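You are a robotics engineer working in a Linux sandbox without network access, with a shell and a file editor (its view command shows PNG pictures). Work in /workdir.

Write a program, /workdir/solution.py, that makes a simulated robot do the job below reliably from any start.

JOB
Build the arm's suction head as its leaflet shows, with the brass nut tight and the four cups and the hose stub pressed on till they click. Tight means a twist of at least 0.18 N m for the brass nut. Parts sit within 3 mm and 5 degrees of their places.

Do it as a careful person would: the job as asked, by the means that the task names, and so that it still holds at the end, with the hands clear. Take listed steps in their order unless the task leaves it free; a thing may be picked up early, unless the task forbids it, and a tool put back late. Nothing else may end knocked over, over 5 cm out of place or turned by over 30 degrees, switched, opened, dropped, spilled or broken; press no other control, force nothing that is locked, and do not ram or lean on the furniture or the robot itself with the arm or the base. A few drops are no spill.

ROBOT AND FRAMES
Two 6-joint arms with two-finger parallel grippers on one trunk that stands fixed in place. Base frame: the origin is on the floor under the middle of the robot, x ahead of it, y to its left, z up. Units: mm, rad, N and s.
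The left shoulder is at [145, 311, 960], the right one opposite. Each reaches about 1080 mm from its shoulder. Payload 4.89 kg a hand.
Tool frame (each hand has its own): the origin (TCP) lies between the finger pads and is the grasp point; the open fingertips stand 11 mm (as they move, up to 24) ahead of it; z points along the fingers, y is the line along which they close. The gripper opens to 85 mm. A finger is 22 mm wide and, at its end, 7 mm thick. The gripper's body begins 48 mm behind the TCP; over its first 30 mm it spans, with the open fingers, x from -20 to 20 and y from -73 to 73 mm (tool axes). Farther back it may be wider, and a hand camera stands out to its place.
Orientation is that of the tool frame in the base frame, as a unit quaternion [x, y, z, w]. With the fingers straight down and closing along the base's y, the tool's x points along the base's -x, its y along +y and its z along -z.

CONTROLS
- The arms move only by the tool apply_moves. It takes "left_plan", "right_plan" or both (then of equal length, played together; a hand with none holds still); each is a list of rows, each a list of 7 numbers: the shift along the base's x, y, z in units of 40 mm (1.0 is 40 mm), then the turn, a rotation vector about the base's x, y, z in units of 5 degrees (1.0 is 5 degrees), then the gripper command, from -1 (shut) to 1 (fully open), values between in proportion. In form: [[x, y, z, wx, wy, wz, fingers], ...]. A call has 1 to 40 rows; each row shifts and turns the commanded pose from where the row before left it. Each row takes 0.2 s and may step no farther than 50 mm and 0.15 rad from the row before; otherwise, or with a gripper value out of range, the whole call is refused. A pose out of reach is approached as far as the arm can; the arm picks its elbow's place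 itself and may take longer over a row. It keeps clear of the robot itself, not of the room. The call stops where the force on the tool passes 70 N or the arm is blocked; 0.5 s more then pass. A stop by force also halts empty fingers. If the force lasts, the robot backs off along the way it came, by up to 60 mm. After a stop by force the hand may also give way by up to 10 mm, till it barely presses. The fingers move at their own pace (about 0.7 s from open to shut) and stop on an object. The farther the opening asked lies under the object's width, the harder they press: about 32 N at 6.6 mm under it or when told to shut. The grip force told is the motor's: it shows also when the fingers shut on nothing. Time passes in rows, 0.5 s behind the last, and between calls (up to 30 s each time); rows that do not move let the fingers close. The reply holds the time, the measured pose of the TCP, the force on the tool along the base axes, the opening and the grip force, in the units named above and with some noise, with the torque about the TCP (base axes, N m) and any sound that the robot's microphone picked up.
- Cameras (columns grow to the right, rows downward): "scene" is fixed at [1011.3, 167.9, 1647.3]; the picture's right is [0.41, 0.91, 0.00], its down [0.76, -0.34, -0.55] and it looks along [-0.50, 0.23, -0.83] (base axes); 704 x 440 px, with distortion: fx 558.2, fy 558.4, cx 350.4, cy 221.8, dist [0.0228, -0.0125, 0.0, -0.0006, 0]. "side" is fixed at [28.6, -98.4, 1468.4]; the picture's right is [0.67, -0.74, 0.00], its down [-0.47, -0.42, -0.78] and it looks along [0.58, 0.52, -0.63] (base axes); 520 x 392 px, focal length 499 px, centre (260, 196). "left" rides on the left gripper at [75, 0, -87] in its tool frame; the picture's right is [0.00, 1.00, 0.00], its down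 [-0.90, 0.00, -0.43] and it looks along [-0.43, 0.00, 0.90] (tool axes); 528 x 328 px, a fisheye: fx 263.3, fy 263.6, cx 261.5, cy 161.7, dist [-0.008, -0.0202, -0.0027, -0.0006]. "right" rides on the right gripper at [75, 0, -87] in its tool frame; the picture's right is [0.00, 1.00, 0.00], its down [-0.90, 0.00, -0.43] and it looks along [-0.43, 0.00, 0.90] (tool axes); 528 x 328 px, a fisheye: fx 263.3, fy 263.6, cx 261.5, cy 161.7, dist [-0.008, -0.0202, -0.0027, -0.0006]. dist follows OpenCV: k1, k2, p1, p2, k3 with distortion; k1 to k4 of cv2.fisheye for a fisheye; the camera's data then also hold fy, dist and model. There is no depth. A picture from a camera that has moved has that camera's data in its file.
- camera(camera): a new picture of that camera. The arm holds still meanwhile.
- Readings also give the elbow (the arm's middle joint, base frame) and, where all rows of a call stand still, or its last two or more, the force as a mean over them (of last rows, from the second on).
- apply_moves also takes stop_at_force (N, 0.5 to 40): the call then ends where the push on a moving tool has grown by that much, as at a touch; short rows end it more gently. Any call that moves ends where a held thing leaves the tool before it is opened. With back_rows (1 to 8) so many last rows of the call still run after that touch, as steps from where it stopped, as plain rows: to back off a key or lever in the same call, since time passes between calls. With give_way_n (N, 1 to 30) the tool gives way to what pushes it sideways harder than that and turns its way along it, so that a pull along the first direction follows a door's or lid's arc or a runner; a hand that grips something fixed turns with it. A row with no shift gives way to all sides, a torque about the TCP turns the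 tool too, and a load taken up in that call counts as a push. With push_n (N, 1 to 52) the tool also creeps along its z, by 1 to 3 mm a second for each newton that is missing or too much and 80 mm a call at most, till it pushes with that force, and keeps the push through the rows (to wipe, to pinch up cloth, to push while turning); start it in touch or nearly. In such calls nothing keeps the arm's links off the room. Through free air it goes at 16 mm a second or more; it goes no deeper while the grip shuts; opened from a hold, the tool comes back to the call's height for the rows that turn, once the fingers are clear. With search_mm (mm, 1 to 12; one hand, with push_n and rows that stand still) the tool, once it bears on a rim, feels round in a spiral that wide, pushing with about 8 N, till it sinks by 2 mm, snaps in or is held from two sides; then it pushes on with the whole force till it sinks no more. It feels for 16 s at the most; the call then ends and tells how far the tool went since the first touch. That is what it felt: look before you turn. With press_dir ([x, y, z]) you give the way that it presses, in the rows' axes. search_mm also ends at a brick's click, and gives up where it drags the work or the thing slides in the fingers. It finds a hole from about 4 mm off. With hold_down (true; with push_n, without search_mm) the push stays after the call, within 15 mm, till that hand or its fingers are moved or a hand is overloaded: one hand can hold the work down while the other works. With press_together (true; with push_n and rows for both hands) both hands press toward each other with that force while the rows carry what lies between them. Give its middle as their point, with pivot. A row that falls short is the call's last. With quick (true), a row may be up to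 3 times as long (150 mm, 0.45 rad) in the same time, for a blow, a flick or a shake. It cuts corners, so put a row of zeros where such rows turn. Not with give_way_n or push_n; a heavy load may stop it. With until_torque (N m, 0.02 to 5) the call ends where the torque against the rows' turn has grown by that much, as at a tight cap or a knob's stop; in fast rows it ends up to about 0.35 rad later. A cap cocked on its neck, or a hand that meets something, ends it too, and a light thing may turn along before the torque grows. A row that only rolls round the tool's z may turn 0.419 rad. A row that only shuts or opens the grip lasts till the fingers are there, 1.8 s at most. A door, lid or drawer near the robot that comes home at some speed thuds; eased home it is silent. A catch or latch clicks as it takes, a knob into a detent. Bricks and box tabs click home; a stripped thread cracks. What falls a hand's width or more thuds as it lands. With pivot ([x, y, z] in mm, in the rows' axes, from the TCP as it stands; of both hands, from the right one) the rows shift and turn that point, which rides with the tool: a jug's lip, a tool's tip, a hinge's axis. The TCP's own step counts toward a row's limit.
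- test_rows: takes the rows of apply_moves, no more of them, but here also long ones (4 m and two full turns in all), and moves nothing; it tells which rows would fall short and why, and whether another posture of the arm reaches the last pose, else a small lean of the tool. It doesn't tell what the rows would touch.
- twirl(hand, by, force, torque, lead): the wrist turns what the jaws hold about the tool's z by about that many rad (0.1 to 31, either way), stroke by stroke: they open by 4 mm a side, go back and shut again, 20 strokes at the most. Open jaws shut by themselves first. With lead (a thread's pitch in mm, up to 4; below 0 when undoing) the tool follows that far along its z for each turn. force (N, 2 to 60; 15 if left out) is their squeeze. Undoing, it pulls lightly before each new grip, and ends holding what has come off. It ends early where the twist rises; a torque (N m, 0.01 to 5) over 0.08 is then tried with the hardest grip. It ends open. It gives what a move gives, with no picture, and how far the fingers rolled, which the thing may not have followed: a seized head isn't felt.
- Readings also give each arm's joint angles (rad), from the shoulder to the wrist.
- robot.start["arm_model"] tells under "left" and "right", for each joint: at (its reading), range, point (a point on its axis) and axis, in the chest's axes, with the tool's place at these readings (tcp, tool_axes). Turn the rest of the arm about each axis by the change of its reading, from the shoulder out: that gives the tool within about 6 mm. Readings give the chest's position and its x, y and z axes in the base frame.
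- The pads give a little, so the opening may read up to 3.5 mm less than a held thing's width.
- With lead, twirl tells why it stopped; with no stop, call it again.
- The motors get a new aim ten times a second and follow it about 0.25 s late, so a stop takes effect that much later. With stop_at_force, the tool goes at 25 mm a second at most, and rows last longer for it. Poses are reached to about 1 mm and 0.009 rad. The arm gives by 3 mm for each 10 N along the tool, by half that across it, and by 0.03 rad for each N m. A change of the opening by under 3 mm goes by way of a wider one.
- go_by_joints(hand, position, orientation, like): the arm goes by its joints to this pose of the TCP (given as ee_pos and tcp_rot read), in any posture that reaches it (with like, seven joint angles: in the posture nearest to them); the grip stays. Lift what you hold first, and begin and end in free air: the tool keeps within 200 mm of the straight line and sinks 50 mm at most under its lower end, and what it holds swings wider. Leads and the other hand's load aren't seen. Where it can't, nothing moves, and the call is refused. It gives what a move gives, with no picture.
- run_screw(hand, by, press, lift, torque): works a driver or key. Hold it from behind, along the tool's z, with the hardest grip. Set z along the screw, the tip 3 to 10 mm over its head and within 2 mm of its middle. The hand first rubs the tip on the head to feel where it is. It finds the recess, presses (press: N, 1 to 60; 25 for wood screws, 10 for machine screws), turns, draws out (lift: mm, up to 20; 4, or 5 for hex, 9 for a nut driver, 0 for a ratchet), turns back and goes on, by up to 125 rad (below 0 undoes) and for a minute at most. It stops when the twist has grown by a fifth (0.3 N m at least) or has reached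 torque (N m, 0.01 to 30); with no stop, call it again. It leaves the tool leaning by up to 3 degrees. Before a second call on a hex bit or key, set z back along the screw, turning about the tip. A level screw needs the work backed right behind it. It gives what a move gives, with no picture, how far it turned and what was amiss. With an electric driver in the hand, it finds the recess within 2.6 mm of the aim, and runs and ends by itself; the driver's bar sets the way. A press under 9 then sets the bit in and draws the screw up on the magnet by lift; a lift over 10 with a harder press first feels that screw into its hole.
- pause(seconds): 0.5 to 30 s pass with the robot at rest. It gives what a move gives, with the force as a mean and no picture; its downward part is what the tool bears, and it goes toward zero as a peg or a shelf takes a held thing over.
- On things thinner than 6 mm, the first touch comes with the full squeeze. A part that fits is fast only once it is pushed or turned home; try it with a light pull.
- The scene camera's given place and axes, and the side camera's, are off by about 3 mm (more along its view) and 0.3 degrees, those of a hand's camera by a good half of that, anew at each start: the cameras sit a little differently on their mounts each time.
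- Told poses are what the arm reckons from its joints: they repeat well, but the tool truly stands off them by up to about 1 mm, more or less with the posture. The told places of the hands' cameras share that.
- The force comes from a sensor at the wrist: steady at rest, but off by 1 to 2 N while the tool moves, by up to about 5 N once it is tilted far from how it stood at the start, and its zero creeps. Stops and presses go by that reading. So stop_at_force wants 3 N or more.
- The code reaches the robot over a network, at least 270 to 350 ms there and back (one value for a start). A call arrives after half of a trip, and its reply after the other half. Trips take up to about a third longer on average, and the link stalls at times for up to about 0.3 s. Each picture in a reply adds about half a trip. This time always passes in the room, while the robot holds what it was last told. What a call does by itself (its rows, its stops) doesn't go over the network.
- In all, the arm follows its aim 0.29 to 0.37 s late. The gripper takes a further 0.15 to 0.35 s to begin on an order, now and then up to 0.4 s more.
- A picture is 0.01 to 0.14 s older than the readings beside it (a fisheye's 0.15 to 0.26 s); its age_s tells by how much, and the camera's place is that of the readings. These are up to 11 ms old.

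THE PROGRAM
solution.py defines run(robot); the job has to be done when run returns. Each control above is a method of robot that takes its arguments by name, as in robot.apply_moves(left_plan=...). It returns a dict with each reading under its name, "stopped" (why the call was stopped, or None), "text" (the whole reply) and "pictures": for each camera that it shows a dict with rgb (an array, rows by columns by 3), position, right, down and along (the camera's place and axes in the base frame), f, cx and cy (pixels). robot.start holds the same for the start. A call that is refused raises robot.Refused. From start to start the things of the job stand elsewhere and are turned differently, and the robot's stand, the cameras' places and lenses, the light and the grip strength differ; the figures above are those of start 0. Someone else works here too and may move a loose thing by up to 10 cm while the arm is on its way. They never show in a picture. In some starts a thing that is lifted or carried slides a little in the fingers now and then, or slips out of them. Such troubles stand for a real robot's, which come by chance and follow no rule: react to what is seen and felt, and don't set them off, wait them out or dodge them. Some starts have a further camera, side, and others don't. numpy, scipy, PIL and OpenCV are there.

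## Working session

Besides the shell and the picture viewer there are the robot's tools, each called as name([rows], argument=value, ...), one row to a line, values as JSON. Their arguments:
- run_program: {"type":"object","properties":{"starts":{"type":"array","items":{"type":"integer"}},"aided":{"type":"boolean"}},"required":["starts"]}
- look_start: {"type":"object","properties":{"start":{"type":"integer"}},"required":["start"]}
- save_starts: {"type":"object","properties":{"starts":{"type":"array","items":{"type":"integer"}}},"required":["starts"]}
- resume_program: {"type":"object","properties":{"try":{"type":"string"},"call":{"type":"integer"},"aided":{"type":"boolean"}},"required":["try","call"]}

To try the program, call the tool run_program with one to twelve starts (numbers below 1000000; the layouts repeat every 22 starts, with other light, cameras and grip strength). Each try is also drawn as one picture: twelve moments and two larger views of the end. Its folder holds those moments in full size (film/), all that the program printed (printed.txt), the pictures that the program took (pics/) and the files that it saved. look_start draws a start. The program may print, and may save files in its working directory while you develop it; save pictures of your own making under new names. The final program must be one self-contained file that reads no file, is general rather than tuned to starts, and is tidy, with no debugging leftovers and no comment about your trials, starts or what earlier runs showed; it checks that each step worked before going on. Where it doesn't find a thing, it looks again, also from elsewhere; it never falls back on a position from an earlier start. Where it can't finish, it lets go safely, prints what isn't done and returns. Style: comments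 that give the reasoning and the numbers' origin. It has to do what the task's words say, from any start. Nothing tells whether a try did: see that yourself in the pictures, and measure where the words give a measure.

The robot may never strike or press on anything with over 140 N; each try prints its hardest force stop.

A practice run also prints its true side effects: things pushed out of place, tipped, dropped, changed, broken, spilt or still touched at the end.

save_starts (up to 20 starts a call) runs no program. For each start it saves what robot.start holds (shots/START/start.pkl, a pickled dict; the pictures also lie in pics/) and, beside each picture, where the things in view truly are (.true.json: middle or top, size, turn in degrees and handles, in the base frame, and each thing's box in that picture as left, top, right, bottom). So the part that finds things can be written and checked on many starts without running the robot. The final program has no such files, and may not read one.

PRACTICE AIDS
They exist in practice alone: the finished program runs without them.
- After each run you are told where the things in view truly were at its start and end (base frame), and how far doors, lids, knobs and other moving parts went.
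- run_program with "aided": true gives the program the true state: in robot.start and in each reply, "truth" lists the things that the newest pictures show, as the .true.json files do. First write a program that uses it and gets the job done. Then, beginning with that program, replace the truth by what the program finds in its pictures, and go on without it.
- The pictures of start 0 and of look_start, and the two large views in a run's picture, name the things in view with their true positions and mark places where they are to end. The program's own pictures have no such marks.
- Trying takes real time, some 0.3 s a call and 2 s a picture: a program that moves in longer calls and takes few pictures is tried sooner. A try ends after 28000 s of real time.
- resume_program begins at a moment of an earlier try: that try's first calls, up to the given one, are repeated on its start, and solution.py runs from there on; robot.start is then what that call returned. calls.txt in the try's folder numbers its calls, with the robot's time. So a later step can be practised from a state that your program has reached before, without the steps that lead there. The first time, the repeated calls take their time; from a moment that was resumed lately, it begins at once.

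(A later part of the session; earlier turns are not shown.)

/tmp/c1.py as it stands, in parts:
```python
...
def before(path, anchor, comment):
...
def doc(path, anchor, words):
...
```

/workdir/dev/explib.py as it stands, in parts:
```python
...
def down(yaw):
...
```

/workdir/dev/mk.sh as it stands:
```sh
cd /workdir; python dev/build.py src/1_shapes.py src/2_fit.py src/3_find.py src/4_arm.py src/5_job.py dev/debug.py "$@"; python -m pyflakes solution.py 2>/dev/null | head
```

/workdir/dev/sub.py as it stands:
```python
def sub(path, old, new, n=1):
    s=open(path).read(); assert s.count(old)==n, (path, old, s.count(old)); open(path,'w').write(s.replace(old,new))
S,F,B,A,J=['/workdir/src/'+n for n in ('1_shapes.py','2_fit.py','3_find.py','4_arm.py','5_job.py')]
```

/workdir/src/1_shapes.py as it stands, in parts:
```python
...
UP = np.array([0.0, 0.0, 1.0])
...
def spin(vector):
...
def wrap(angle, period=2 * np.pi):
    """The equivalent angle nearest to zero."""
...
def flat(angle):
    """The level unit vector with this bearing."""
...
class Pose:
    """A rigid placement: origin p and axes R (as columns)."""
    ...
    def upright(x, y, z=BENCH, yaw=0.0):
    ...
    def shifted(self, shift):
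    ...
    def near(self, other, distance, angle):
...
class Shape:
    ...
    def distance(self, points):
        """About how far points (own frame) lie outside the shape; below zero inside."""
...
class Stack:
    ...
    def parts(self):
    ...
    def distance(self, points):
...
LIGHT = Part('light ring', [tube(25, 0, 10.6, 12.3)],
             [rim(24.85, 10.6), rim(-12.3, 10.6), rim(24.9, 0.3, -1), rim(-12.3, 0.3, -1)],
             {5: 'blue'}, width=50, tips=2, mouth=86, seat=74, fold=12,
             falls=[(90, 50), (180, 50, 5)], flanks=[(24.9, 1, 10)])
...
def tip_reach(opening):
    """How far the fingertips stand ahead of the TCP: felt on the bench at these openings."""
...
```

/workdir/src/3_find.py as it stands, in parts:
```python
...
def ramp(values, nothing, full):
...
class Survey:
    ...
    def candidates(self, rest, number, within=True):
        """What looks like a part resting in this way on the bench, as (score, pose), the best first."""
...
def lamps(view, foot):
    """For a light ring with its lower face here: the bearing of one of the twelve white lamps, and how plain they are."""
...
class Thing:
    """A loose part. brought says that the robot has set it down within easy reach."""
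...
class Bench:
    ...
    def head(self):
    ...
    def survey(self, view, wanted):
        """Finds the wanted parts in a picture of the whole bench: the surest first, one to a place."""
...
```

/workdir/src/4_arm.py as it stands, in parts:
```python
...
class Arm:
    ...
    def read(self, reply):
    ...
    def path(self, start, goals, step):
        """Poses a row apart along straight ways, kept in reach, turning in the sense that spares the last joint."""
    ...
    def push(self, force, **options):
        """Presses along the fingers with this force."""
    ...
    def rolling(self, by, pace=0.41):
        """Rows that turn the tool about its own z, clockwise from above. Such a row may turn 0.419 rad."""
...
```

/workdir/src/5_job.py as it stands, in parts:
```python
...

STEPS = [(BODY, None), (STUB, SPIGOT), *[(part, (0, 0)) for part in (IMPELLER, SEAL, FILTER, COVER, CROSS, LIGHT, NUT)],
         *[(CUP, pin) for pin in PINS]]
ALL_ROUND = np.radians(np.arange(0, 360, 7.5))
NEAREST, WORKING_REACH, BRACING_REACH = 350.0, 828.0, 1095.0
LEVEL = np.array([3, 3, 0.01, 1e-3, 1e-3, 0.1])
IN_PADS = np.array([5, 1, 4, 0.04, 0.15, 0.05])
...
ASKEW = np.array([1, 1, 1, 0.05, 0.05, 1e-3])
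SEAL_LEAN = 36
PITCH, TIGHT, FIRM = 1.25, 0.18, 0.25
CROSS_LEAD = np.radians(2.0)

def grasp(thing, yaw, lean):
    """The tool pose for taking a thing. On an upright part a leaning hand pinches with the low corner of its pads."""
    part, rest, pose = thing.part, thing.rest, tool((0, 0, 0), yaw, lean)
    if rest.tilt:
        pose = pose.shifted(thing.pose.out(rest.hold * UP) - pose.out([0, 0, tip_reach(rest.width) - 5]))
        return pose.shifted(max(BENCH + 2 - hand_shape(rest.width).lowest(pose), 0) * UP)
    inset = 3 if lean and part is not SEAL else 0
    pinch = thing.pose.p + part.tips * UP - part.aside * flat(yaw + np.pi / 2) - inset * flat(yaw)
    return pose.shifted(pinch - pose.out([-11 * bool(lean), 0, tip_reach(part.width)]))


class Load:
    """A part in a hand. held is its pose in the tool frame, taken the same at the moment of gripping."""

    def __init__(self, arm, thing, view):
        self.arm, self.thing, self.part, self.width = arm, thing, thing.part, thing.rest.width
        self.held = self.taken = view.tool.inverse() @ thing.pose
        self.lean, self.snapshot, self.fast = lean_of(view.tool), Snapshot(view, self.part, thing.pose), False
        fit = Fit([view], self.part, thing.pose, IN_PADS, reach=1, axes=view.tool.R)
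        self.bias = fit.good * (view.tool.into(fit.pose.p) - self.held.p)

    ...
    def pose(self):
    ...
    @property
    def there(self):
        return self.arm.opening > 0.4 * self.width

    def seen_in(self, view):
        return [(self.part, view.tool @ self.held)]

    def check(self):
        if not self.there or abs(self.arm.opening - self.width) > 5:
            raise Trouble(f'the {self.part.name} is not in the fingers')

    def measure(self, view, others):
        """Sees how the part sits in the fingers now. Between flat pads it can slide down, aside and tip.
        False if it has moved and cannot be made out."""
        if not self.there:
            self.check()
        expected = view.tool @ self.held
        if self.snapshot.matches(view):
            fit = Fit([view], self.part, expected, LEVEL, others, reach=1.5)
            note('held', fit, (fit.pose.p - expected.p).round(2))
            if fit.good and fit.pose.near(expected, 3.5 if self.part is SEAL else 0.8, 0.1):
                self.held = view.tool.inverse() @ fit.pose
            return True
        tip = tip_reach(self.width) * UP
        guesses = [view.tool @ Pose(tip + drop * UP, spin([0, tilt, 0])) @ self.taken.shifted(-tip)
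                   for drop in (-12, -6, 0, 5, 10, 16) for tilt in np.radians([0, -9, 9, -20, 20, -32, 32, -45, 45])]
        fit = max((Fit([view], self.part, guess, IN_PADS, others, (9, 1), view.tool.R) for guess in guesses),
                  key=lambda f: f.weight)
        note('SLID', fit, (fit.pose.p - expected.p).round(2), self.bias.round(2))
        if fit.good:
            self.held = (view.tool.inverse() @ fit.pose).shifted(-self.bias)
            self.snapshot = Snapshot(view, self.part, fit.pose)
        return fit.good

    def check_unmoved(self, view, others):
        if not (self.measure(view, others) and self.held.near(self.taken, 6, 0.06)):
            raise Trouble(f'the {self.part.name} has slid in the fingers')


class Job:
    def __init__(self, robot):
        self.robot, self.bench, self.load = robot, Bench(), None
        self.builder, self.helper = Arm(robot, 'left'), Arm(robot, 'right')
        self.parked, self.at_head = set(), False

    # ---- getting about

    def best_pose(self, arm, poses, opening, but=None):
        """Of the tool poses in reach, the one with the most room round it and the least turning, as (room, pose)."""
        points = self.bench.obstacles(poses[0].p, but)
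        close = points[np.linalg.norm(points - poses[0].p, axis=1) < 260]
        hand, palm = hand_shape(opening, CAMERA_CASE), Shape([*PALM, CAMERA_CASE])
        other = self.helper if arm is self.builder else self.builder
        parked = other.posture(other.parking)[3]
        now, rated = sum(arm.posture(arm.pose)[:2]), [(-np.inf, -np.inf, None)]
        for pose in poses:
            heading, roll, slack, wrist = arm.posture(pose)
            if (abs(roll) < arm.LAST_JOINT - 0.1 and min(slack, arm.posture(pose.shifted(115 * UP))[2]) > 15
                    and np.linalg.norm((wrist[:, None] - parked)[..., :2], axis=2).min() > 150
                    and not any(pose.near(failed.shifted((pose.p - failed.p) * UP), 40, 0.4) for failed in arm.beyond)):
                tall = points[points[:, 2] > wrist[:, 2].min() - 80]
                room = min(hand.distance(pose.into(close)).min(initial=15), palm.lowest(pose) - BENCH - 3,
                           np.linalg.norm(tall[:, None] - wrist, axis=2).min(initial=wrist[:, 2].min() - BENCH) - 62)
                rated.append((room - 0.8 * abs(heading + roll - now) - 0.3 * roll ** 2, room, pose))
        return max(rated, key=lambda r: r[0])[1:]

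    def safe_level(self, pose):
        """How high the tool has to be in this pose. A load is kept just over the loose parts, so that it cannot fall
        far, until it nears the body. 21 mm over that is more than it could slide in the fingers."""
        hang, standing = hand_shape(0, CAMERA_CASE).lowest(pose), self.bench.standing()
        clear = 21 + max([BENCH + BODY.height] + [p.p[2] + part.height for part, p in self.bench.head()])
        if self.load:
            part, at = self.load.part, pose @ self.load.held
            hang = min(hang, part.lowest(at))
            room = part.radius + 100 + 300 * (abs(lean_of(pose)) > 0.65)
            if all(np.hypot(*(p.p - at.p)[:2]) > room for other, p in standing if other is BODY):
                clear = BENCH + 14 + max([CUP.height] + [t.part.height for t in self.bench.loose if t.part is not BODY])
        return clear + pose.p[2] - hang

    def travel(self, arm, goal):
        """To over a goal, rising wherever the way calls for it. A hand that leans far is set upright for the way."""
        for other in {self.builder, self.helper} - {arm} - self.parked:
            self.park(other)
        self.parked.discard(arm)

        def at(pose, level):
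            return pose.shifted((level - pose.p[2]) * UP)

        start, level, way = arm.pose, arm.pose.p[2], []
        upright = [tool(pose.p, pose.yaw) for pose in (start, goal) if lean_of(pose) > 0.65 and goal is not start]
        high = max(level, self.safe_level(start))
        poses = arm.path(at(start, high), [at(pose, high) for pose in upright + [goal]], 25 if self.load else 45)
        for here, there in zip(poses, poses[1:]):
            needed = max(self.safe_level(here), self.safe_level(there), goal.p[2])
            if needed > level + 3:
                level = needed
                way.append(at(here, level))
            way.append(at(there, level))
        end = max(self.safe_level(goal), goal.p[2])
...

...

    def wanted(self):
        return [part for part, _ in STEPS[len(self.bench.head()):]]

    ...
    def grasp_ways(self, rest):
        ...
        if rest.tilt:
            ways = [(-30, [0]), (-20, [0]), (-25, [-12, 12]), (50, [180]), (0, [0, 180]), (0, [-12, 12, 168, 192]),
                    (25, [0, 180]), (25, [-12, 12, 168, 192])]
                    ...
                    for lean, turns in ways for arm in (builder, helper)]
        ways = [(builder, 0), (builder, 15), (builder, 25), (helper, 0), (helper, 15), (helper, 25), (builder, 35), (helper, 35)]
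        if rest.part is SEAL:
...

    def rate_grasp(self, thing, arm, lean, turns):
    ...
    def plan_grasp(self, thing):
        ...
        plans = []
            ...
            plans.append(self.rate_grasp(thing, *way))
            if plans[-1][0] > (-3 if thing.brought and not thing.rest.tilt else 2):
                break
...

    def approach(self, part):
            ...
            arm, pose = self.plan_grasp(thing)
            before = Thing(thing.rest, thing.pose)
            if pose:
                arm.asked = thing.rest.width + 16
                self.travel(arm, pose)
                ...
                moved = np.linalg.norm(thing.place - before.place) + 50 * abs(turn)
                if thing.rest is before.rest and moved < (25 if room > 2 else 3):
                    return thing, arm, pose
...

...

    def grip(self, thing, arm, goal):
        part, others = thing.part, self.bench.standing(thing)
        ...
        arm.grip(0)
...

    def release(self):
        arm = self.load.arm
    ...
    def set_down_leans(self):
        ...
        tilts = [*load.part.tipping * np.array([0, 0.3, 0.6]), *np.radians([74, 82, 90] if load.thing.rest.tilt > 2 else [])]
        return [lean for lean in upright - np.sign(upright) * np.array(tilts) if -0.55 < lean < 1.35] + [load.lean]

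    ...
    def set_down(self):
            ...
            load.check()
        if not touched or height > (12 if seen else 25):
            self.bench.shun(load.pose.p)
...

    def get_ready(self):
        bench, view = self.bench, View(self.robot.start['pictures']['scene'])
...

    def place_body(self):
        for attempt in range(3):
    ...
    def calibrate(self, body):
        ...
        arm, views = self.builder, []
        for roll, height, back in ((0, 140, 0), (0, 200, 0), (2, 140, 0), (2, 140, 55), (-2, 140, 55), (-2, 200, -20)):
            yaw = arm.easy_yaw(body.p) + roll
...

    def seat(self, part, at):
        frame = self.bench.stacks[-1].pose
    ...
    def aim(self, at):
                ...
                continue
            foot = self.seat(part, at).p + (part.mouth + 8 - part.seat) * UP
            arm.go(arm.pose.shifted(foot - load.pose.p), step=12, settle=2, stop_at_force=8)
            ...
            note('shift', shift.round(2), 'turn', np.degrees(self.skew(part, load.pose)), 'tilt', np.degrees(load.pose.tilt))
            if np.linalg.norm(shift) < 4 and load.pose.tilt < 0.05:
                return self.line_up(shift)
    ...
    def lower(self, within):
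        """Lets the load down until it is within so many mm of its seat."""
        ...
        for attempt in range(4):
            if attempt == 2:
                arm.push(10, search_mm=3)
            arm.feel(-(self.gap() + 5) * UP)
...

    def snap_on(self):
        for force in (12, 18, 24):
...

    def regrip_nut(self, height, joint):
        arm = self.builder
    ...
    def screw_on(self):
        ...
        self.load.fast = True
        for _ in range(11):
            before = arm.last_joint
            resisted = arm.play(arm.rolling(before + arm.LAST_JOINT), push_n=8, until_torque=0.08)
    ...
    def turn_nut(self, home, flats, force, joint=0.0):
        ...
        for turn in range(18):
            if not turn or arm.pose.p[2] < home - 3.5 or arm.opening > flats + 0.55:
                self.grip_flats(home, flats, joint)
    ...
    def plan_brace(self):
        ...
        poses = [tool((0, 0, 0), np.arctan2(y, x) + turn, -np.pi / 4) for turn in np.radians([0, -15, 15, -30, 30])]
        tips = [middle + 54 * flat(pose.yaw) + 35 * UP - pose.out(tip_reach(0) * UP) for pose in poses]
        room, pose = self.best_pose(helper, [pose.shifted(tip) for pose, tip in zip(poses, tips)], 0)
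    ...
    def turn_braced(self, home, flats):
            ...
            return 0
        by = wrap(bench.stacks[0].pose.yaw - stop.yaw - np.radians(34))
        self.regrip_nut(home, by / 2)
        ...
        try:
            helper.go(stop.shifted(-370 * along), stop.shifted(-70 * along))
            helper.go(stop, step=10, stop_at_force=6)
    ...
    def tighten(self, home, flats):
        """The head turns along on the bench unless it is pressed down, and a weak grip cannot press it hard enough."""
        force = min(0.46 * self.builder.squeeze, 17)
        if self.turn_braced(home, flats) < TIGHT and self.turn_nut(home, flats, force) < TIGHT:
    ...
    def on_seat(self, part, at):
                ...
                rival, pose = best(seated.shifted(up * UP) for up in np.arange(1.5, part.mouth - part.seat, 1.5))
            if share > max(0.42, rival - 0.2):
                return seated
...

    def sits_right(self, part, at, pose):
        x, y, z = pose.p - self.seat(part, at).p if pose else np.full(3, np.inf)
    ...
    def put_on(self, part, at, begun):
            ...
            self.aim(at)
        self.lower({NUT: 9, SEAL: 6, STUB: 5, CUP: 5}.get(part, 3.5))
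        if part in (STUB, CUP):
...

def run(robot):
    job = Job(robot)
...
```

```bash
cd /workdir; sed -n 283,300p src/5_job.py; cp src/5_job.py /tmp/5_job_before.py
cat > /tmp/c5.py <<'EOF'
exec(open('/tmp/c1.py').read())
before(J,'STEPS = [(BODY','The leaflet\'s order, each part with its place on the stack that takes it.')
before(J,'NEAREST, WORKING_REACH, BRACING_REACH =','''Level distances from a shoulder to the head. The builder's upright hand gets to about 885 mm, and it has to reach
the spigot, 58 mm off the head's axis; nearer than 350 mm its elbow folds up. The helper, leaning outward, gets farther.''')
before(J,'LEVEL = np.array','''Spreads for fits: a part that has stayed put in the fingers, one that has slid between the pads (in the tool's axes),
one on its seat, where it has a few tenths of play, and a seal ring that lies tipped on the neck.''')
before(J,'SEAL_LEAN = 36','''Degrees. With an upright hand the gripper's body would meet the shaft's top before the seal ring is down.''')
before(J,'PITCH, TIGHT, FIRM =','''The pitch of the 8 mm shaft's thread, the twist that the job asks for, and the twist aimed at (N m).''')
before(J,'CROSS_LEAD = np','''The nut drags the cross round by a few degrees as it tightens, so the cross is put on this far against that.''')

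before(J,'        pose = pose.shifted(thing.pose.out(rest.hold','The pads close on the part\'s axis 5 mm from their ends, but stay 2 mm off the bench.')
before(J,'    inset = 3 if lean','The corner is half a finger\'s width (11 mm) off the tool\'s axis, and goes 3 mm past the part\'s middle.')
doc(J,'    def there(self)','Fingers that have lost their part shut much farther.')
before(J,'        fit = Fit([view], self.part, thing.pose, IN_PADS, reach=1','One picture tells depth poorly. What this fit is off by now is taken off later ones.')
sub(J,'''"""A part in a hand. held is its pose in the tool frame, taken the same at the moment of gripping."""''',
 '''"""A part in a hand. held is its pose in the tool frame, and taken what that was at the moment of gripping.
    fast says that the part is caught on the head and cannot be carried off."""''')
doc(J,'    def seen_in(self, view)','The load as a thing that hides others in this picture.')
before(J,"        if not self.there or abs(self.arm.opening",'The opening reads up to 3.5 mm under the width that is held.')
before(J,"            if fit.good and fit.pose.near(expected, 3.5",'Closing pads centre a part by a few tenths of a mm; the soft seal ring may swing by a few mm.')
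before(J,"        tip = tip_reach(self.width) * UP",'It has slid: guesses cover the pads\' length (22 mm) and tilts about the fingertips.')
doc(J,'    def check_unmoved(','A part that is tipped by over 3.5 degrees or has slid by 6 mm would jam on the shaft or leave the pads.')
doc(J,'class Job:','''The work. parked holds the arms that are out of the way, and at_head says that the part of the present step
has been taken to the head.''')

before(J,"            if (abs(roll) < arm.LAST_JOINT - 0.1",'In reach, also 115 mm higher for the way in; clear of the other arm when parked; unlike poses that failed.')
before(J,"                room = min(hand.distance(",'15 mm is room enough. The wrist\'s housings are balls of 62 mm round their middles.')
before(J,"            room = part.radius + 100 + 300","100 mm take in the body with its lug; a hand that leans far has its wrist low as well, 300 mm behind.")
before(J,"        poses = arm.path(at(start, high)","A load is carried at about half the pace.")
doc(J,'    def wanted(self)','The parts that are still to be fitted.')
before(J,"            ways = [(-30, [0]), (-20, [0])","A fallen part is taken with the hand leaning such that its other extreme of lean stands the part up.")
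before(J,"        ways = [(builder, 0), (builder, 15)","Each 10 degrees of lean outward bring some 40 mm of reach.")
before(J,"            if plans[-1][0] > (-3 if thing.brought","A part that was brought here is taken as planned even if the room is a little short; the map errs on the safe side.")
before(J,"                if thing.rest is before.rest and moved <","If the part is not as planned for, the grasp is planned anew, the sooner the tighter the spot.")
before(J,"            before = Thing(thing.rest, thing.pose)\n            if pose:\n","XX")
sub(J,"            # XX\n","")
before(J,"                arm.asked = thing.rest.width + 16","8 mm a side cover the error of the first sighting.")
doc(J,'    def grip(self, thing, arm, goal)','Goes down by feel, shuts the fingers and notes how the part sits in them.')
doc(J,'    def release(self)','Opens only as far as it must, as there is little room on the head.')
EOF
python /tmp/c5.py; python dev/final.py src_v6; grep -n "885\|860\|740)" src/5_job.py
```

```text
        if goal is None:
            raise Trouble('the head is out of reach')
        self.travel(arm, goal)
        self.take(thing, arm, goal)

    def release(self):
        arm = self.load.arm
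        arm.grip(self.load.width + self.load.part.play)
        self.load = None
        self.rise(arm)

    def set_down_leans(self):
        """Leans of the hand for setting the load down, the best first: such that it stands, or is well short of the
        tilt at which it would tip over; if it lay on its head, on its side; failing all that, as it was taken."""
        load = self.load
        x, _, z = load.held.R[:, 2]
        upright = wrap(np.arctan2(x, -z) - 0.5) + 0.5
        tilts = [*load.part.tipping * np.array([0, 0.3, 0.6]), *np.radians([74, 82, 90] if load.thing.rest.tilt > 2 else [])]
same code: True
1725 lines; longest 134
9:# Level distances from a shoulder to the head. The builder's upright hand gets to about 885 mm, and it has to reach
340:        needed = [(self.builder, WORKING_REACH - 25), (arm, 860)]
341:        wished = [(self.builder, 740)] * bool(load.thing.rest.tilt) + [(self.helper, BRACING_REACH - 25)] * (part is BODY)
408:            12 * (arm.distance(t.place) > WORKING_REACH) if t.part is BODY else arm.distance(t.place) > 885
```

```bash
cd /workdir; cat > /tmp/c6.py <<'EOF'
exec(open('/tmp/c1.py').read())
sub(J,"With an upright hand the gripper's body would meet the shaft's top before the seal ring is down.","With an upright hand the inner finger's knuckle would meet the shaft before the seal ring is down.")
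sub(J,"A fallen part is taken with the hand leaning such that its other extreme of lean stands the part up.","A fallen part is best taken leaning one way, so that leaning the other way stands it up.")
before(J,"        return [lean for lean in upright - np.sign","Beyond these leans the camera or the gripper's body meets the bench.")
before(J,"        needed = [(self.builder, WORKING_REACH - 25)","25 mm inside each limit, as it may settle aside. A part that may stay lying needs reach for a leaning grasp.")
before(J,"        if not touched or height > (12 if seen else 25)","A touch well above the bench means that something lies there which the map does not have.")
doc(J,'    def get_ready(self)','''Finds the kit and shares out the work. The builder is the arm that would need the less handed over;
moving the body counts as much as all the other parts.''')
doc(J,'    def place_body(self)','The head is built where the body stands if both arms reach it there; else the body is moved first.')
before(J,"        for roll, height, back in ((0, 140, 0)","Turning the hand tells the camera's error across its view from the body's place, and two heights that along it.")
doc(J,'    def seat(self, part, at)','The pose of a part when it is home.')
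before(J,"            foot = self.seat(part, at).p + (part.mouth + 8","The last look is from 8 mm over the mouth. Part and head are in one picture, so the camera's errors cancel.")
before(J,"            if np.linalg.norm(shift) < 4 and","A move of under 4 mm is true to a tenth or so; after a longer one it looks again.")
before(J,"            if attempt == 2:\n                arm.push(10, search_mm=3)","A part that has stuck twice sits on a rim, so it feels round for the hole.")
doc(J,'    def snap_on(self)','Presses ever harder until the click is heard, but no harder than a weak grip holds without sliding.')
doc(J,'    def regrip_nut(self, height, joint)','Opens, goes to this height and angle of the last joint, and shuts again.')
before(J,"        for _ in range(11):\n            before = arm.last_joint","The thread takes the nut 8 mm over its seat, which is seven strokes. left counts the way down by the pitch, since\nthe fingers creep down the nut as they press. 0.08 N m is above the thread's drag and below what turns the head.")
before(J,"            if not turn or arm.pose.p[2] < home - 3.5","The grip is renewed when the pads have crept down the nut or have begun to ride up on its corners.")
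before(J,"        tips = [middle + 54 * flat(pose.yaw)","The stub goes round at 58 mm, and 35 mm up it is clear of both the lug and the cross.")
before(J,"        by = wrap(bench.stacks[0].pose.yaw - stop.yaw","At 34 degrees stub and fingers are a few mm apart: each is some 11 degrees wide to a side, and the lug 14.")
before(J,"            helper.go(stop.shifted(-370 * along)","The helper comes and goes along its own axis, under the builder's hand. The builder's fingers are set across that.")
sub(J,'''"""The head turns along on the bench unless it is pressed down, and a weak grip cannot press it hard enough."""
        force = min''','''"""The loose head turns along on the bench at about 0.1 N m, so the helper stops it. Where that cannot be done,
        the builder presses it down instead, with as much as the pads bear without sliding."""
        force = min''')
before(J,"            if share > max(0.42, rival - 0.2)","Outlines a little higher up look much alike, so a rival must be clearly better than the seat.")
doc(J,'    def sits_right(self','Inside the job\'s 3 mm and 5 degrees. One picture gives the height only roughly, and lower() has felt it.')
before(J,"        self.lower({NUT: 9, SEAL: 6","The nut stops on its thread and the stub and cups on their catches; the seal ring drops the last bit.")
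doc(J,'def run(robot)','Builds the head, and in any case lets go and draws the hands back.')
EOF
python /tmp/c6.py; python dev/final.py src_v6; grep -n "0.46\|SEAL_LEAN =" src/5_job.py; awk 'length>125{print FILENAME": "FNR": "length}' src/*.py
```

```text
same code: True
1749 lines; longest 134
19:SEAL_LEAN = 36
636:        force = min(0.46 * self.builder.squeeze, 17)
src/4_arm.py: 106: 127
src/5_job.py: 232: 129
src/5_job.py: 246: 129
src/5_job.py: 250: 133
src/5_job.py: 346: 134
src/5_job.py: 532: 130
src/5_job.py: 592: 126
src/5_job.py: 603: 126
src/5_job.py: 621: 128
src/5_job.py: 651: 126
```

```bash
cd /workdir; awk 'length>122{print FILENAME": "FNR": "$0}' src/*.py
```

```text
src/3_find.py: 32:             'grey': lit * ramp(blue, 0.05, 0.12) * ramp(blue, 0.42, 0.32) * ramp(red, -0.35, -0.22) * ramp(red, 0.04, -0.02),
src/3_find.py: 253:         found = [(score, Thing(rest, pose)) for rest in rests for score, pose in survey.candidates(rest, 4) if score > 0.3]
src/4_arm.py: 106:                 leg = [self.within_reach(Pose(start.p + t * (goal.p - start.p), spin(t * turn * UP) @ start.R @ spin(t * tip)))
src/5_job.py: 232:         ways = [(builder, 0), (builder, 15), (builder, 25), (helper, 0), (helper, 15), (helper, 25), (builder, 35), (helper, 35)]
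src/5_job.py: 246:             # A part that was brought here is taken as planned even if the room is a little short; the map errs on the safe side.
src/5_job.py: 250:         note('plan', thing.part.name, arm.name, pose and np.degrees(lean_of(pose)), 'room', _, 'distance', arm.distance(thing.place))
src/5_job.py: 333:         tilts = [*load.part.tipping * np.array([0, 0.3, 0.6]), *np.radians([74, 82, 90] if load.thing.rest.tilt > 2 else [])]
src/5_job.py: 346:         roomy = [spot for spot in spots if self.rate_grasp(Thing(part.upright, Pose(spot)), *self.grasp_ways(part.upright)[0])[0] > 4]
src/5_job.py: 394:         """Ends with the part in the builder's hand. One that it cannot take upright is first stood up or brought nearer."""
src/5_job.py: 488:             note('shift', shift.round(2), 'turn', np.degrees(self.skew(part, load.pose)), 'tilt', np.degrees(load.pose.tilt))
src/5_job.py: 532:         arm.play(rows_along(arm.way([arm.pose.shifted((height - arm.pose.p[2]) * UP)], 45)) + arm.rolling(arm.last_joint - joint))
src/5_job.py: 549:         # The thread takes the nut 8 mm over its seat, which is seven strokes. left counts the way down by the pitch, since
src/5_job.py: 592:         """The helper's pose with its shut fingertips in the path of the hose stub, under the cross. None if there is none."""
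src/5_job.py: 603:         """Tightens with the helper as a stop for the head, which is first turned by its nut till the stub is nearly there."""
src/5_job.py: 621:             # The helper comes and goes along its own axis, under the builder's hand. The builder's fingers are set across that.
src/5_job.py: 651:             return fit.share * shown, Pose.upright(*fit.pose.p, lamps(view, fit.pose.p)[0] if part is LIGHT else fit.pose.yaw)
```

```bash
cd /workdir; cat > /tmp/c7.py <<'EOF'
exec(open('/tmp/c1.py').read())
sub(B,"ramp(blue, 0.42, 0.32) * ramp(red, -0.35, -0.22) * ramp(red, 0.04, -0.02),","ramp(blue, 0.42, 0.32)\n                        * ramp(red, -0.35, -0.22) * ramp(red, 0.04, -0.02),")
sub(B,"for rest in rests for score, pose in survey.candidates(rest, 4) if score > 0.3]","for rest in rests\n                 for score, pose in survey.candidates(rest, 4) if score > 0.3]")
sub(A,"Pose(start.p + t * (goal.p - start.p), spin(t * turn * UP) @ start.R @ spin(t * tip)))","Pose(start.p + t * (goal.p - start.p),\n                                              spin(t * turn * UP) @ start.R @ spin(t * tip)))")
sub(J,"(helper, 15), (helper, 25), (builder, 35), (helper, 35)]","(helper, 15), (helper, 25),\n                (builder, 35), (helper, 35)]")
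sub(J,"A part that was brought here is taken as planned even if the room is a little short; the map errs on the safe side.","The map errs on the safe side, so a part that was brought here may be a little short of room.")
sub(J,"np.array([0, 0.3, 0.6]), *np.radians([74","np.array([0, 0.3, 0.6]),\n                 *np.radians([74")
sub(J,"for spot in spots if self.rate_grasp(","for spot in spots\n                 if self.rate_grasp(")
sub(J,"Ends with the part in the builder's hand. One that it cannot take upright is first stood up or brought nearer.","Gets the part into the builder's hand. One that it cannot take upright is first stood up or brought nearer.")
sub(J,"* UP)], 45)) + arm.rolling(arm.last_joint - joint))","* UP)], 45))\n                 + arm.rolling(arm.last_joint - joint))")
sub(J,"""which is seven strokes. left counts the way down by the pitch, since
        # the fingers creep down the nut as they press. 0.08""","""which is seven strokes. The way left is counted by the pitch,
        # as the fingers creep down the nut. 0.08""")
sub(J,"The helper's pose with its shut fingertips in the path of the hose stub, under the cross. None if there is none.","The helper's pose with its shut fingertips in the path of the hose stub, under the cross, or None.")
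sub(J,"Tightens with the helper as a stop for the head, which is first turned by its nut till the stub is nearly there.","Tightens with the helper as a stop. The head is first turned by its nut till the stub is nearly there.")
sub(J,"The helper comes and goes along its own axis, under the builder's hand. The builder's fingers are set across that.","The helper comes and goes along its own axis, under the builder's hand, whose fingers are set across that.")
sub(J,"return fit.share * shown, Pose.upright(*fit.pose.p, lamps(view, fit.pose.p)[0] if part is LIGHT else fit.pose.yaw)","return fit.share * shown, Pose.upright(*fit.pose.p,\n                                                   lamps(view, fit.pose.p)[0] if part is LIGHT else fit.pose.yaw)")
EOF
python /tmp/c7.py; python dev/final.py src_v6; sh dev/mk.sh; cp -r src src_v7
```

```text
same code: True
1757 lines; longest 122
```

run_program(starts=[0,7,12,21,25,30], aided=true)

```text
start 0: the program ran to its end; ended at 1387 s after 537 calls; force stops 0; side effects: none; picture: runs/056_start0/film.png
truly, at the start (base frame, mm): head body middle [522.0, 460.0, 787.0], turned 92.0 degrees; impeller middle [703.0, 461.0, 754.0], turned 33.0 degrees; pleated filter middle [791.0, 464.0, 752.0], turned -141.0 degrees; seal ring middle [413.0, 452.0, 744.0], turned 1.0 degrees; filter cover middle [685.0, 586.0, 754.0], turned 51.0 degrees; nozzle cross middle [316.0, 596.0, 750.0], turned -95.0 degrees; light ring middle [629.0, 352.0, 745.0], turned 165.0 degrees; brass nut middle [787.0, 375.0, 747.0], turned 80.0 degrees; suction cup middle [495.0, 351.0, 754.0], turned 9.0 degrees; suction cup middle [324.0, 381.0, 754.0], turned -80.0 degrees; suction cup middle [758.0, 593.0, 754.0], turned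 -58.0 degrees; suction cup middle [576.0, 577.0, 754.0], turned -73.0 degrees; hose stub middle [796.0, 663.0, 764.0], turned -29.0 degrees
truly, at the end (base frame, mm): head body middle [526.0, 463.0, 787.0], turned 83.0 degrees; impeller middle [524.0, 449.0, 764.0], turned 106.0 degrees; pleated filter middle [524.0, 449.0, 790.0], turned -149.0 degrees; seal ring middle [525.0, 450.0, 774.0], turned -8.0 degrees; filter cover middle [524.0, 449.0, 792.0], turned 35.0 degrees; nozzle cross middle [525.0, 449.0, 816.0], turned -97.0 degrees; light ring middle [524.0, 449.0, 819.0], turned -157.0 degrees; brass nut middle [525.0, 450.0, 833.0], turned 84.0 degrees; suction cup middle [482.0, 454.0, 828.0], turned -35.0 degrees; suction cup middle [504.0, 501.0, 756.0], turned 14.0 degrees; suction cup middle [567.0, 444.0, 828.0], turned -146.0 degrees; suction cup middle [520.0, 406.0, 828.0], turned 3.0 degrees; hose stub middle [532.0, 507.0, 774.0], turned -67.0 degrees
Trying again: the left arm was stopped in row 7 (left hand): the held thing left the tool; the commanded pose is now the measured one.
Trying again: the left arm was stopped in row 12 (left hand): the held thing left the tool; the commanded pose is now the measured one.
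Trying again: the suction cup is nowhere to be seen.
Trying again: the suction cup could not be found.
Trying again: the suction cup is nowhere to be seen.
Trying again: the suction cup is nowhere to be seen.
Trying again: the suction cup could not be found.
Giving up: the suction cup is nowhere to be seen. Not done: suction cup.

start 7: the program ran to its end; ended at 592 s after 278 calls; force stops 0; side effects: none; picture: runs/056_start7/film.png
truly, at the start (base frame, mm): head body middle [661.0, 449.0, 787.0], turned -138.0 degrees; impeller middle [633.0, 176.0, 754.0], turned -34.0 degrees; pleated filter middle [867.0, 431.0, 752.0], turned -82.0 degrees; seal ring middle [656.0, 255.0, 744.0], turned 84.0 degrees; filter cover middle [420.0, 219.0, 754.0], turned 0.0 degrees; nozzle cross middle [475.0, 521.0, 750.0], turned -15.0 degrees; light ring middle [827.0, 351.0, 745.0], turned 15.0 degrees; brass nut middle [546.0, 360.0, 747.0], turned 47.0 degrees; suction cup middle [803.0, 460.0, 754.0], turned -170.0 degrees; suction cup middle [405.0, 412.0, 754.0], turned 129.0 degrees; suction cup middle [585.0, 296.0, 754.0], turned 6.0 degrees; suction cup middle [642.0, 317.0, 754.0], turned 178.0 degrees; hose stub middle [723.0, 283.0, 764.0], turned 19.0 degrees; suction head leaflet middle [614.0, 699.0, 873.0], turned 0.0 degrees
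truly, at the end (base frame, mm): head body middle [678.0, 445.0, 787.0], turned -75.0 degrees; impeller middle [675.0, 458.0, 764.0], turned 47.0 degrees; pleated filter middle [675.0, 458.0, 790.0], turned -15.0 degrees; seal ring middle [675.0, 458.0, 774.0], turned 174.0 degrees; filter cover middle [675.0, 457.0, 792.0], turned 81.0 degrees; nozzle cross middle [675.0, 458.0, 816.0], turned 16.0 degrees; light ring middle [675.0, 458.0, 820.0], turned 106.0 degrees; brass nut middle [675.0, 458.0, 833.0], turned 126.0 degrees; suction cup middle [633.0, 446.0, 828.0], turned 160.0 degrees; suction cup middle [686.0, 416.0, 828.0], turned 159.0 degrees; suction cup middle [716.0, 469.0, 828.0], turned -46.0 degrees; suction cup middle [663.0, 499.0, 828.0], turned -91.0 degrees; hose stub middle [690.0, 402.0, 774.0], turned 79.0 degrees; suction head leaflet middle [614.0, 699.0, 873.0], turned 0.0 degrees
The suction head is built.

start 12: the program ran to its end; ended at 591 s after 289 calls; force stops 0; side effects: none; picture: runs/056_start12/film.png
truly, at the start (base frame, mm): head body middle [677.0, 556.0, 787.0], turned -96.0 degrees; impeller middle [482.0, 446.0, 754.0], turned 62.0 degrees; pleated filter middle [478.0, 574.0, 752.0], turned -113.0 degrees; seal ring middle [368.0, 427.0, 744.0], turned -128.0 degrees; filter cover middle [568.0, 407.0, 754.0], turned -179.0 degrees; nozzle cross middle [374.0, 614.0, 750.0], turned -101.0 degrees; light ring middle [793.0, 602.0, 745.0], turned 113.0 degrees; brass nut middle [718.0, 395.0, 747.0], turned -60.0 degrees; suction cup middle [770.0, 358.0, 754.0], turned 134.0 degrees; suction cup middle [616.0, 288.0, 754.0], turned -48.0 degrees; suction cup middle [631.0, 431.0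, 754.0], turned -115.0 degrees; suction cup middle [542.0, 616.0, 754.0], turned -21.0 degrees; hose stub middle [782.0, 520.0, 764.0], turned 68.0 degrees; suction head leaflet middle [712.0, 779.0, 873.0], turned 1.0 degrees
truly, at the end (base frame, mm): head body middle [583.0, 495.0, 787.0], turned -99.0 degrees; impeller middle [584.0, 509.0, 764.0], turned 15.0 degrees; pleated filter middle [584.0, 508.0, 790.0], turned -152.0 degrees; seal ring middle [585.0, 508.0, 774.0], turned -164.0 degrees; filter cover middle [585.0, 509.0, 792.0], turned 103.0 degrees; nozzle cross middle [585.0, 508.0, 816.0], turned -98.0 degrees; light ring middle [585.0, 509.0, 819.0], turned 24.0 degrees; brass nut middle [585.0, 508.0, 833.0], turned -78.0 degrees; suction cup middle [628.0, 502.0, 828.0], turned 50.0 degrees; suction cup middle [579.0, 466.0, 828.0], turned 41.0 degrees; suction cup middle [543.0, 515.0, 828.0], turned 125.0 degrees; suction cup middle [592.0, 551.0, 828.0], turned 106.0 degrees; hose stub middle [576.0, 451.0, 774.0], turned 29.0 degrees
The suction head is built.

start 21: the program ran to its end; ended at 577 s after 291 calls; force stops 0; side effects: none; picture: runs/056_start21/film.png
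truly, at the start (base frame, mm): head body middle [748.0, 463.0, 787.0], turned 94.0 degrees; impeller middle [536.0, 302.0, 754.0], turned -79.0 degrees; pleated filter middle [812.0, 279.0, 752.0], turned -21.0 degrees; seal ring middle [460.0, 406.0, 744.0], turned -168.0 degrees; filter cover middle [390.0, 301.0, 754.0], turned 153.0 degrees; nozzle cross middle [472.0, 547.0, 750.0], turned 0.0 degrees; light ring middle [622.0, 306.0, 745.0], turned 77.0 degrees; brass nut middle [601.0, 216.0, 747.0], turned 3.0 degrees; suction cup middle [375.0, 534.0, 754.0], turned 26.0 degrees; suction cup middle [686.0, 319.0, 754.0], turned 54.0 degrees; suction cup middle [616.0, 399.0, 754.0], turned 29.0 degrees; suction cup middle [668.0, 532.0, 754.0], turned -114.0 degrees; hose stub middle [591.0, 483.0, 764.0], turned -140.0 degrees; suction head leaflet middle [667.0, 716.0, 873.0], turned 0.0 degrees
truly, at the end (base frame, mm): head body middle [729.0, 397.0, 787.0], turned -122.0 degrees; impeller middle [737.0, 409.0, 764.0], turned 136.0 degrees; pleated filter middle [737.0, 409.0, 790.0], turned 127.0 degrees; seal ring middle [737.0, 409.0, 774.0], turned -24.0 degrees; filter cover middle [737.0, 409.0, 792.0], turned -62.0 degrees; nozzle cross middle [736.0, 409.0, 816.0], turned 148.0 degrees; light ring middle [736.0, 409.0, 819.0], turned -92.0 degrees; brass nut middle [737.0, 409.0, 833.0], turned 157.0 degrees; suction cup middle [700.0, 432.0, 828.0], turned -19.0 degrees; suction cup middle [759.0, 445.0, 828.0], turned 51.0 degrees; suction cup middle [713.0, 372.0, 828.0], turned 116.0 degrees; suction cup middle [772.0, 386.0, 828.0], turned 161.0 degrees; hose stub middle [706.0, 360.0, 774.0], turned -15.0 degrees; suction head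 leaflet middle [667.0, 716.0, 873.0], turned 0.0 degrees
The suction head is built.

start 25: the program ran to its end; ended at 642 s after 320 calls; force stops 0; side effects: none; picture: runs/056_start25/film.png
truly, at the start (base frame, mm): head body middle [791.0, -62.0, 787.0], turned 22.0 degrees; impeller middle [734.0, 48.0, 754.0], turned 83.0 degrees; pleated filter middle [800.0, 147.0, 752.0], turned 31.0 degrees; seal ring middle [568.0, 85.0, 744.0], turned -131.0 degrees; filter cover middle [520.0, -15.0, 754.0], turned 86.0 degrees; nozzle cross middle [675.0, 222.0, 750.0], turned -158.0 degrees; light ring middle [994.0, -4.0, 745.0], turned -126.0 degrees; brass nut middle [770.0, -222.0, 747.0], turned -127.0 degrees; suction cup middle [663.0, 20.0, 754.0], turned 147.0 degrees; suction cup middle [626.0, 130.0, 754.0], turned -70.0 degrees; suction cup middle [647.0, -188.0, 754.0], turned 29.0 degrees; suction cup middle [943.0, -87.0, 754.0], turned 150.0 degrees; hose stub middle [884.0, -134.0, 764.0], turned -24.0 degrees; yellow heat sink middle [891.0, -257.0, 748.0], turned -45.0 degrees
truly, at the end (base frame, mm): head body middle [766.0, -64.0, 787.0], turned 166.0 degrees; impeller middle [779.0, -67.0, 764.0], turned -120.0 degrees; pleated filter middle [779.0, -67.0, 790.0], turned -127.0 degrees; seal ring middle [778.0, -67.0, 774.0], turned -77.0 degrees; filter cover middle [779.0, -67.0, 792.0], turned -125.0 degrees; nozzle cross middle [779.0, -67.0, 816.0], turned -14.0 degrees; light ring middle [779.0, -68.0, 819.0], turned 104.0 degrees; brass nut middle [779.0, -67.0, 833.0], turned 32.0 degrees; suction cup middle [789.0, -26.0, 828.0], turned -121.0 degrees; suction cup middle [737.0, -57.0, 828.0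], turned -158.0 degrees; suction cup middle [821.0, -78.0, 828.0], turned 61.0 degrees; suction cup middle [769.0, -109.0, 828.0], turned 179.0 degrees; hose stub middle [722.0, -53.0, 774.0], turned -166.0 degrees
The suction head is built.

start 30: the program ran to its end; ended at 616 s after 326 calls; force stops 0; side effects: none; picture: runs/056_start30/film.png
truly, at the start (base frame, mm): head body middle [631.0, -285.0, 787.0], turned -87.0 degrees; impeller middle [731.0, -418.0, 754.0], turned -52.0 degrees; pleated filter middle [657.0, -39.0, 752.0], turned -87.0 degrees; seal ring middle [450.0, -63.0, 744.0], turned -145.0 degrees; filter cover middle [550.0, -5.0, 754.0], turned 117.0 degrees; nozzle cross middle [637.0, 85.0, 750.0], turned -43.0 degrees; light ring middle [854.0, -110.0, 745.0], turned 148.0 degrees; brass nut middle [786.0, -134.0, 747.0], turned 36.0 degrees; suction cup middle [721.0, -85.0, 754.0], turned -112.0 degrees; suction cup middle [593.0, -119.0, 754.0], turned -139.0 degrees; suction cup middle [644.0, -125.0, 754.0], turned 119.0 degrees; suction cup middle [469.0, -250.0, 754.0], turned 93.0 degrees; hose stub middle [955.0, -198.0, 764.0], turned 109.0 degrees; suction head leaflet middle [840.0, 136.0, 873.0], turned -48.0 degrees
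truly, at the end (base frame, mm): head body middle [620.0, -266.0, 787.0], turned 150.0 degrees; impeller middle [631.0, -273.0, 764.0], turned -105.0 degrees; pleated filter middle [631.0, -273.0, 790.0], turned 152.0 degrees; seal ring middle [631.0, -273.0, 774.0], turned 99.0 degrees; filter cover middle [631.0, -273.0, 792.0], turned 17.0 degrees; nozzle cross middle [631.0, -273.0, 816.0], turned 149.0 degrees; light ring middle [632.0, -272.0, 819.0], turned 60.0 degrees; brass nut middle [631.0, -273.0, 833.0], turned -78.0 degrees; suction cup middle [609.0, -310.0, 828.0], turned -22.0 degrees; suction cup middle [653.0, -236.0, 828.0], turned -49.0 degrees; suction cup middle [595.0, -251.0, 828.0], turned 29.0 degrees; suction cup middle [668.0, -295.0, 828.0], turned 68.0 degrees; hose stub middle [581.0, -244.0, 774.0], turned 19.0 degrees
Trying again: the right arm was stopped in row 10 (right hand): the held thing left the tool; the commanded pose is now the measured one.
The suction head is built.
```

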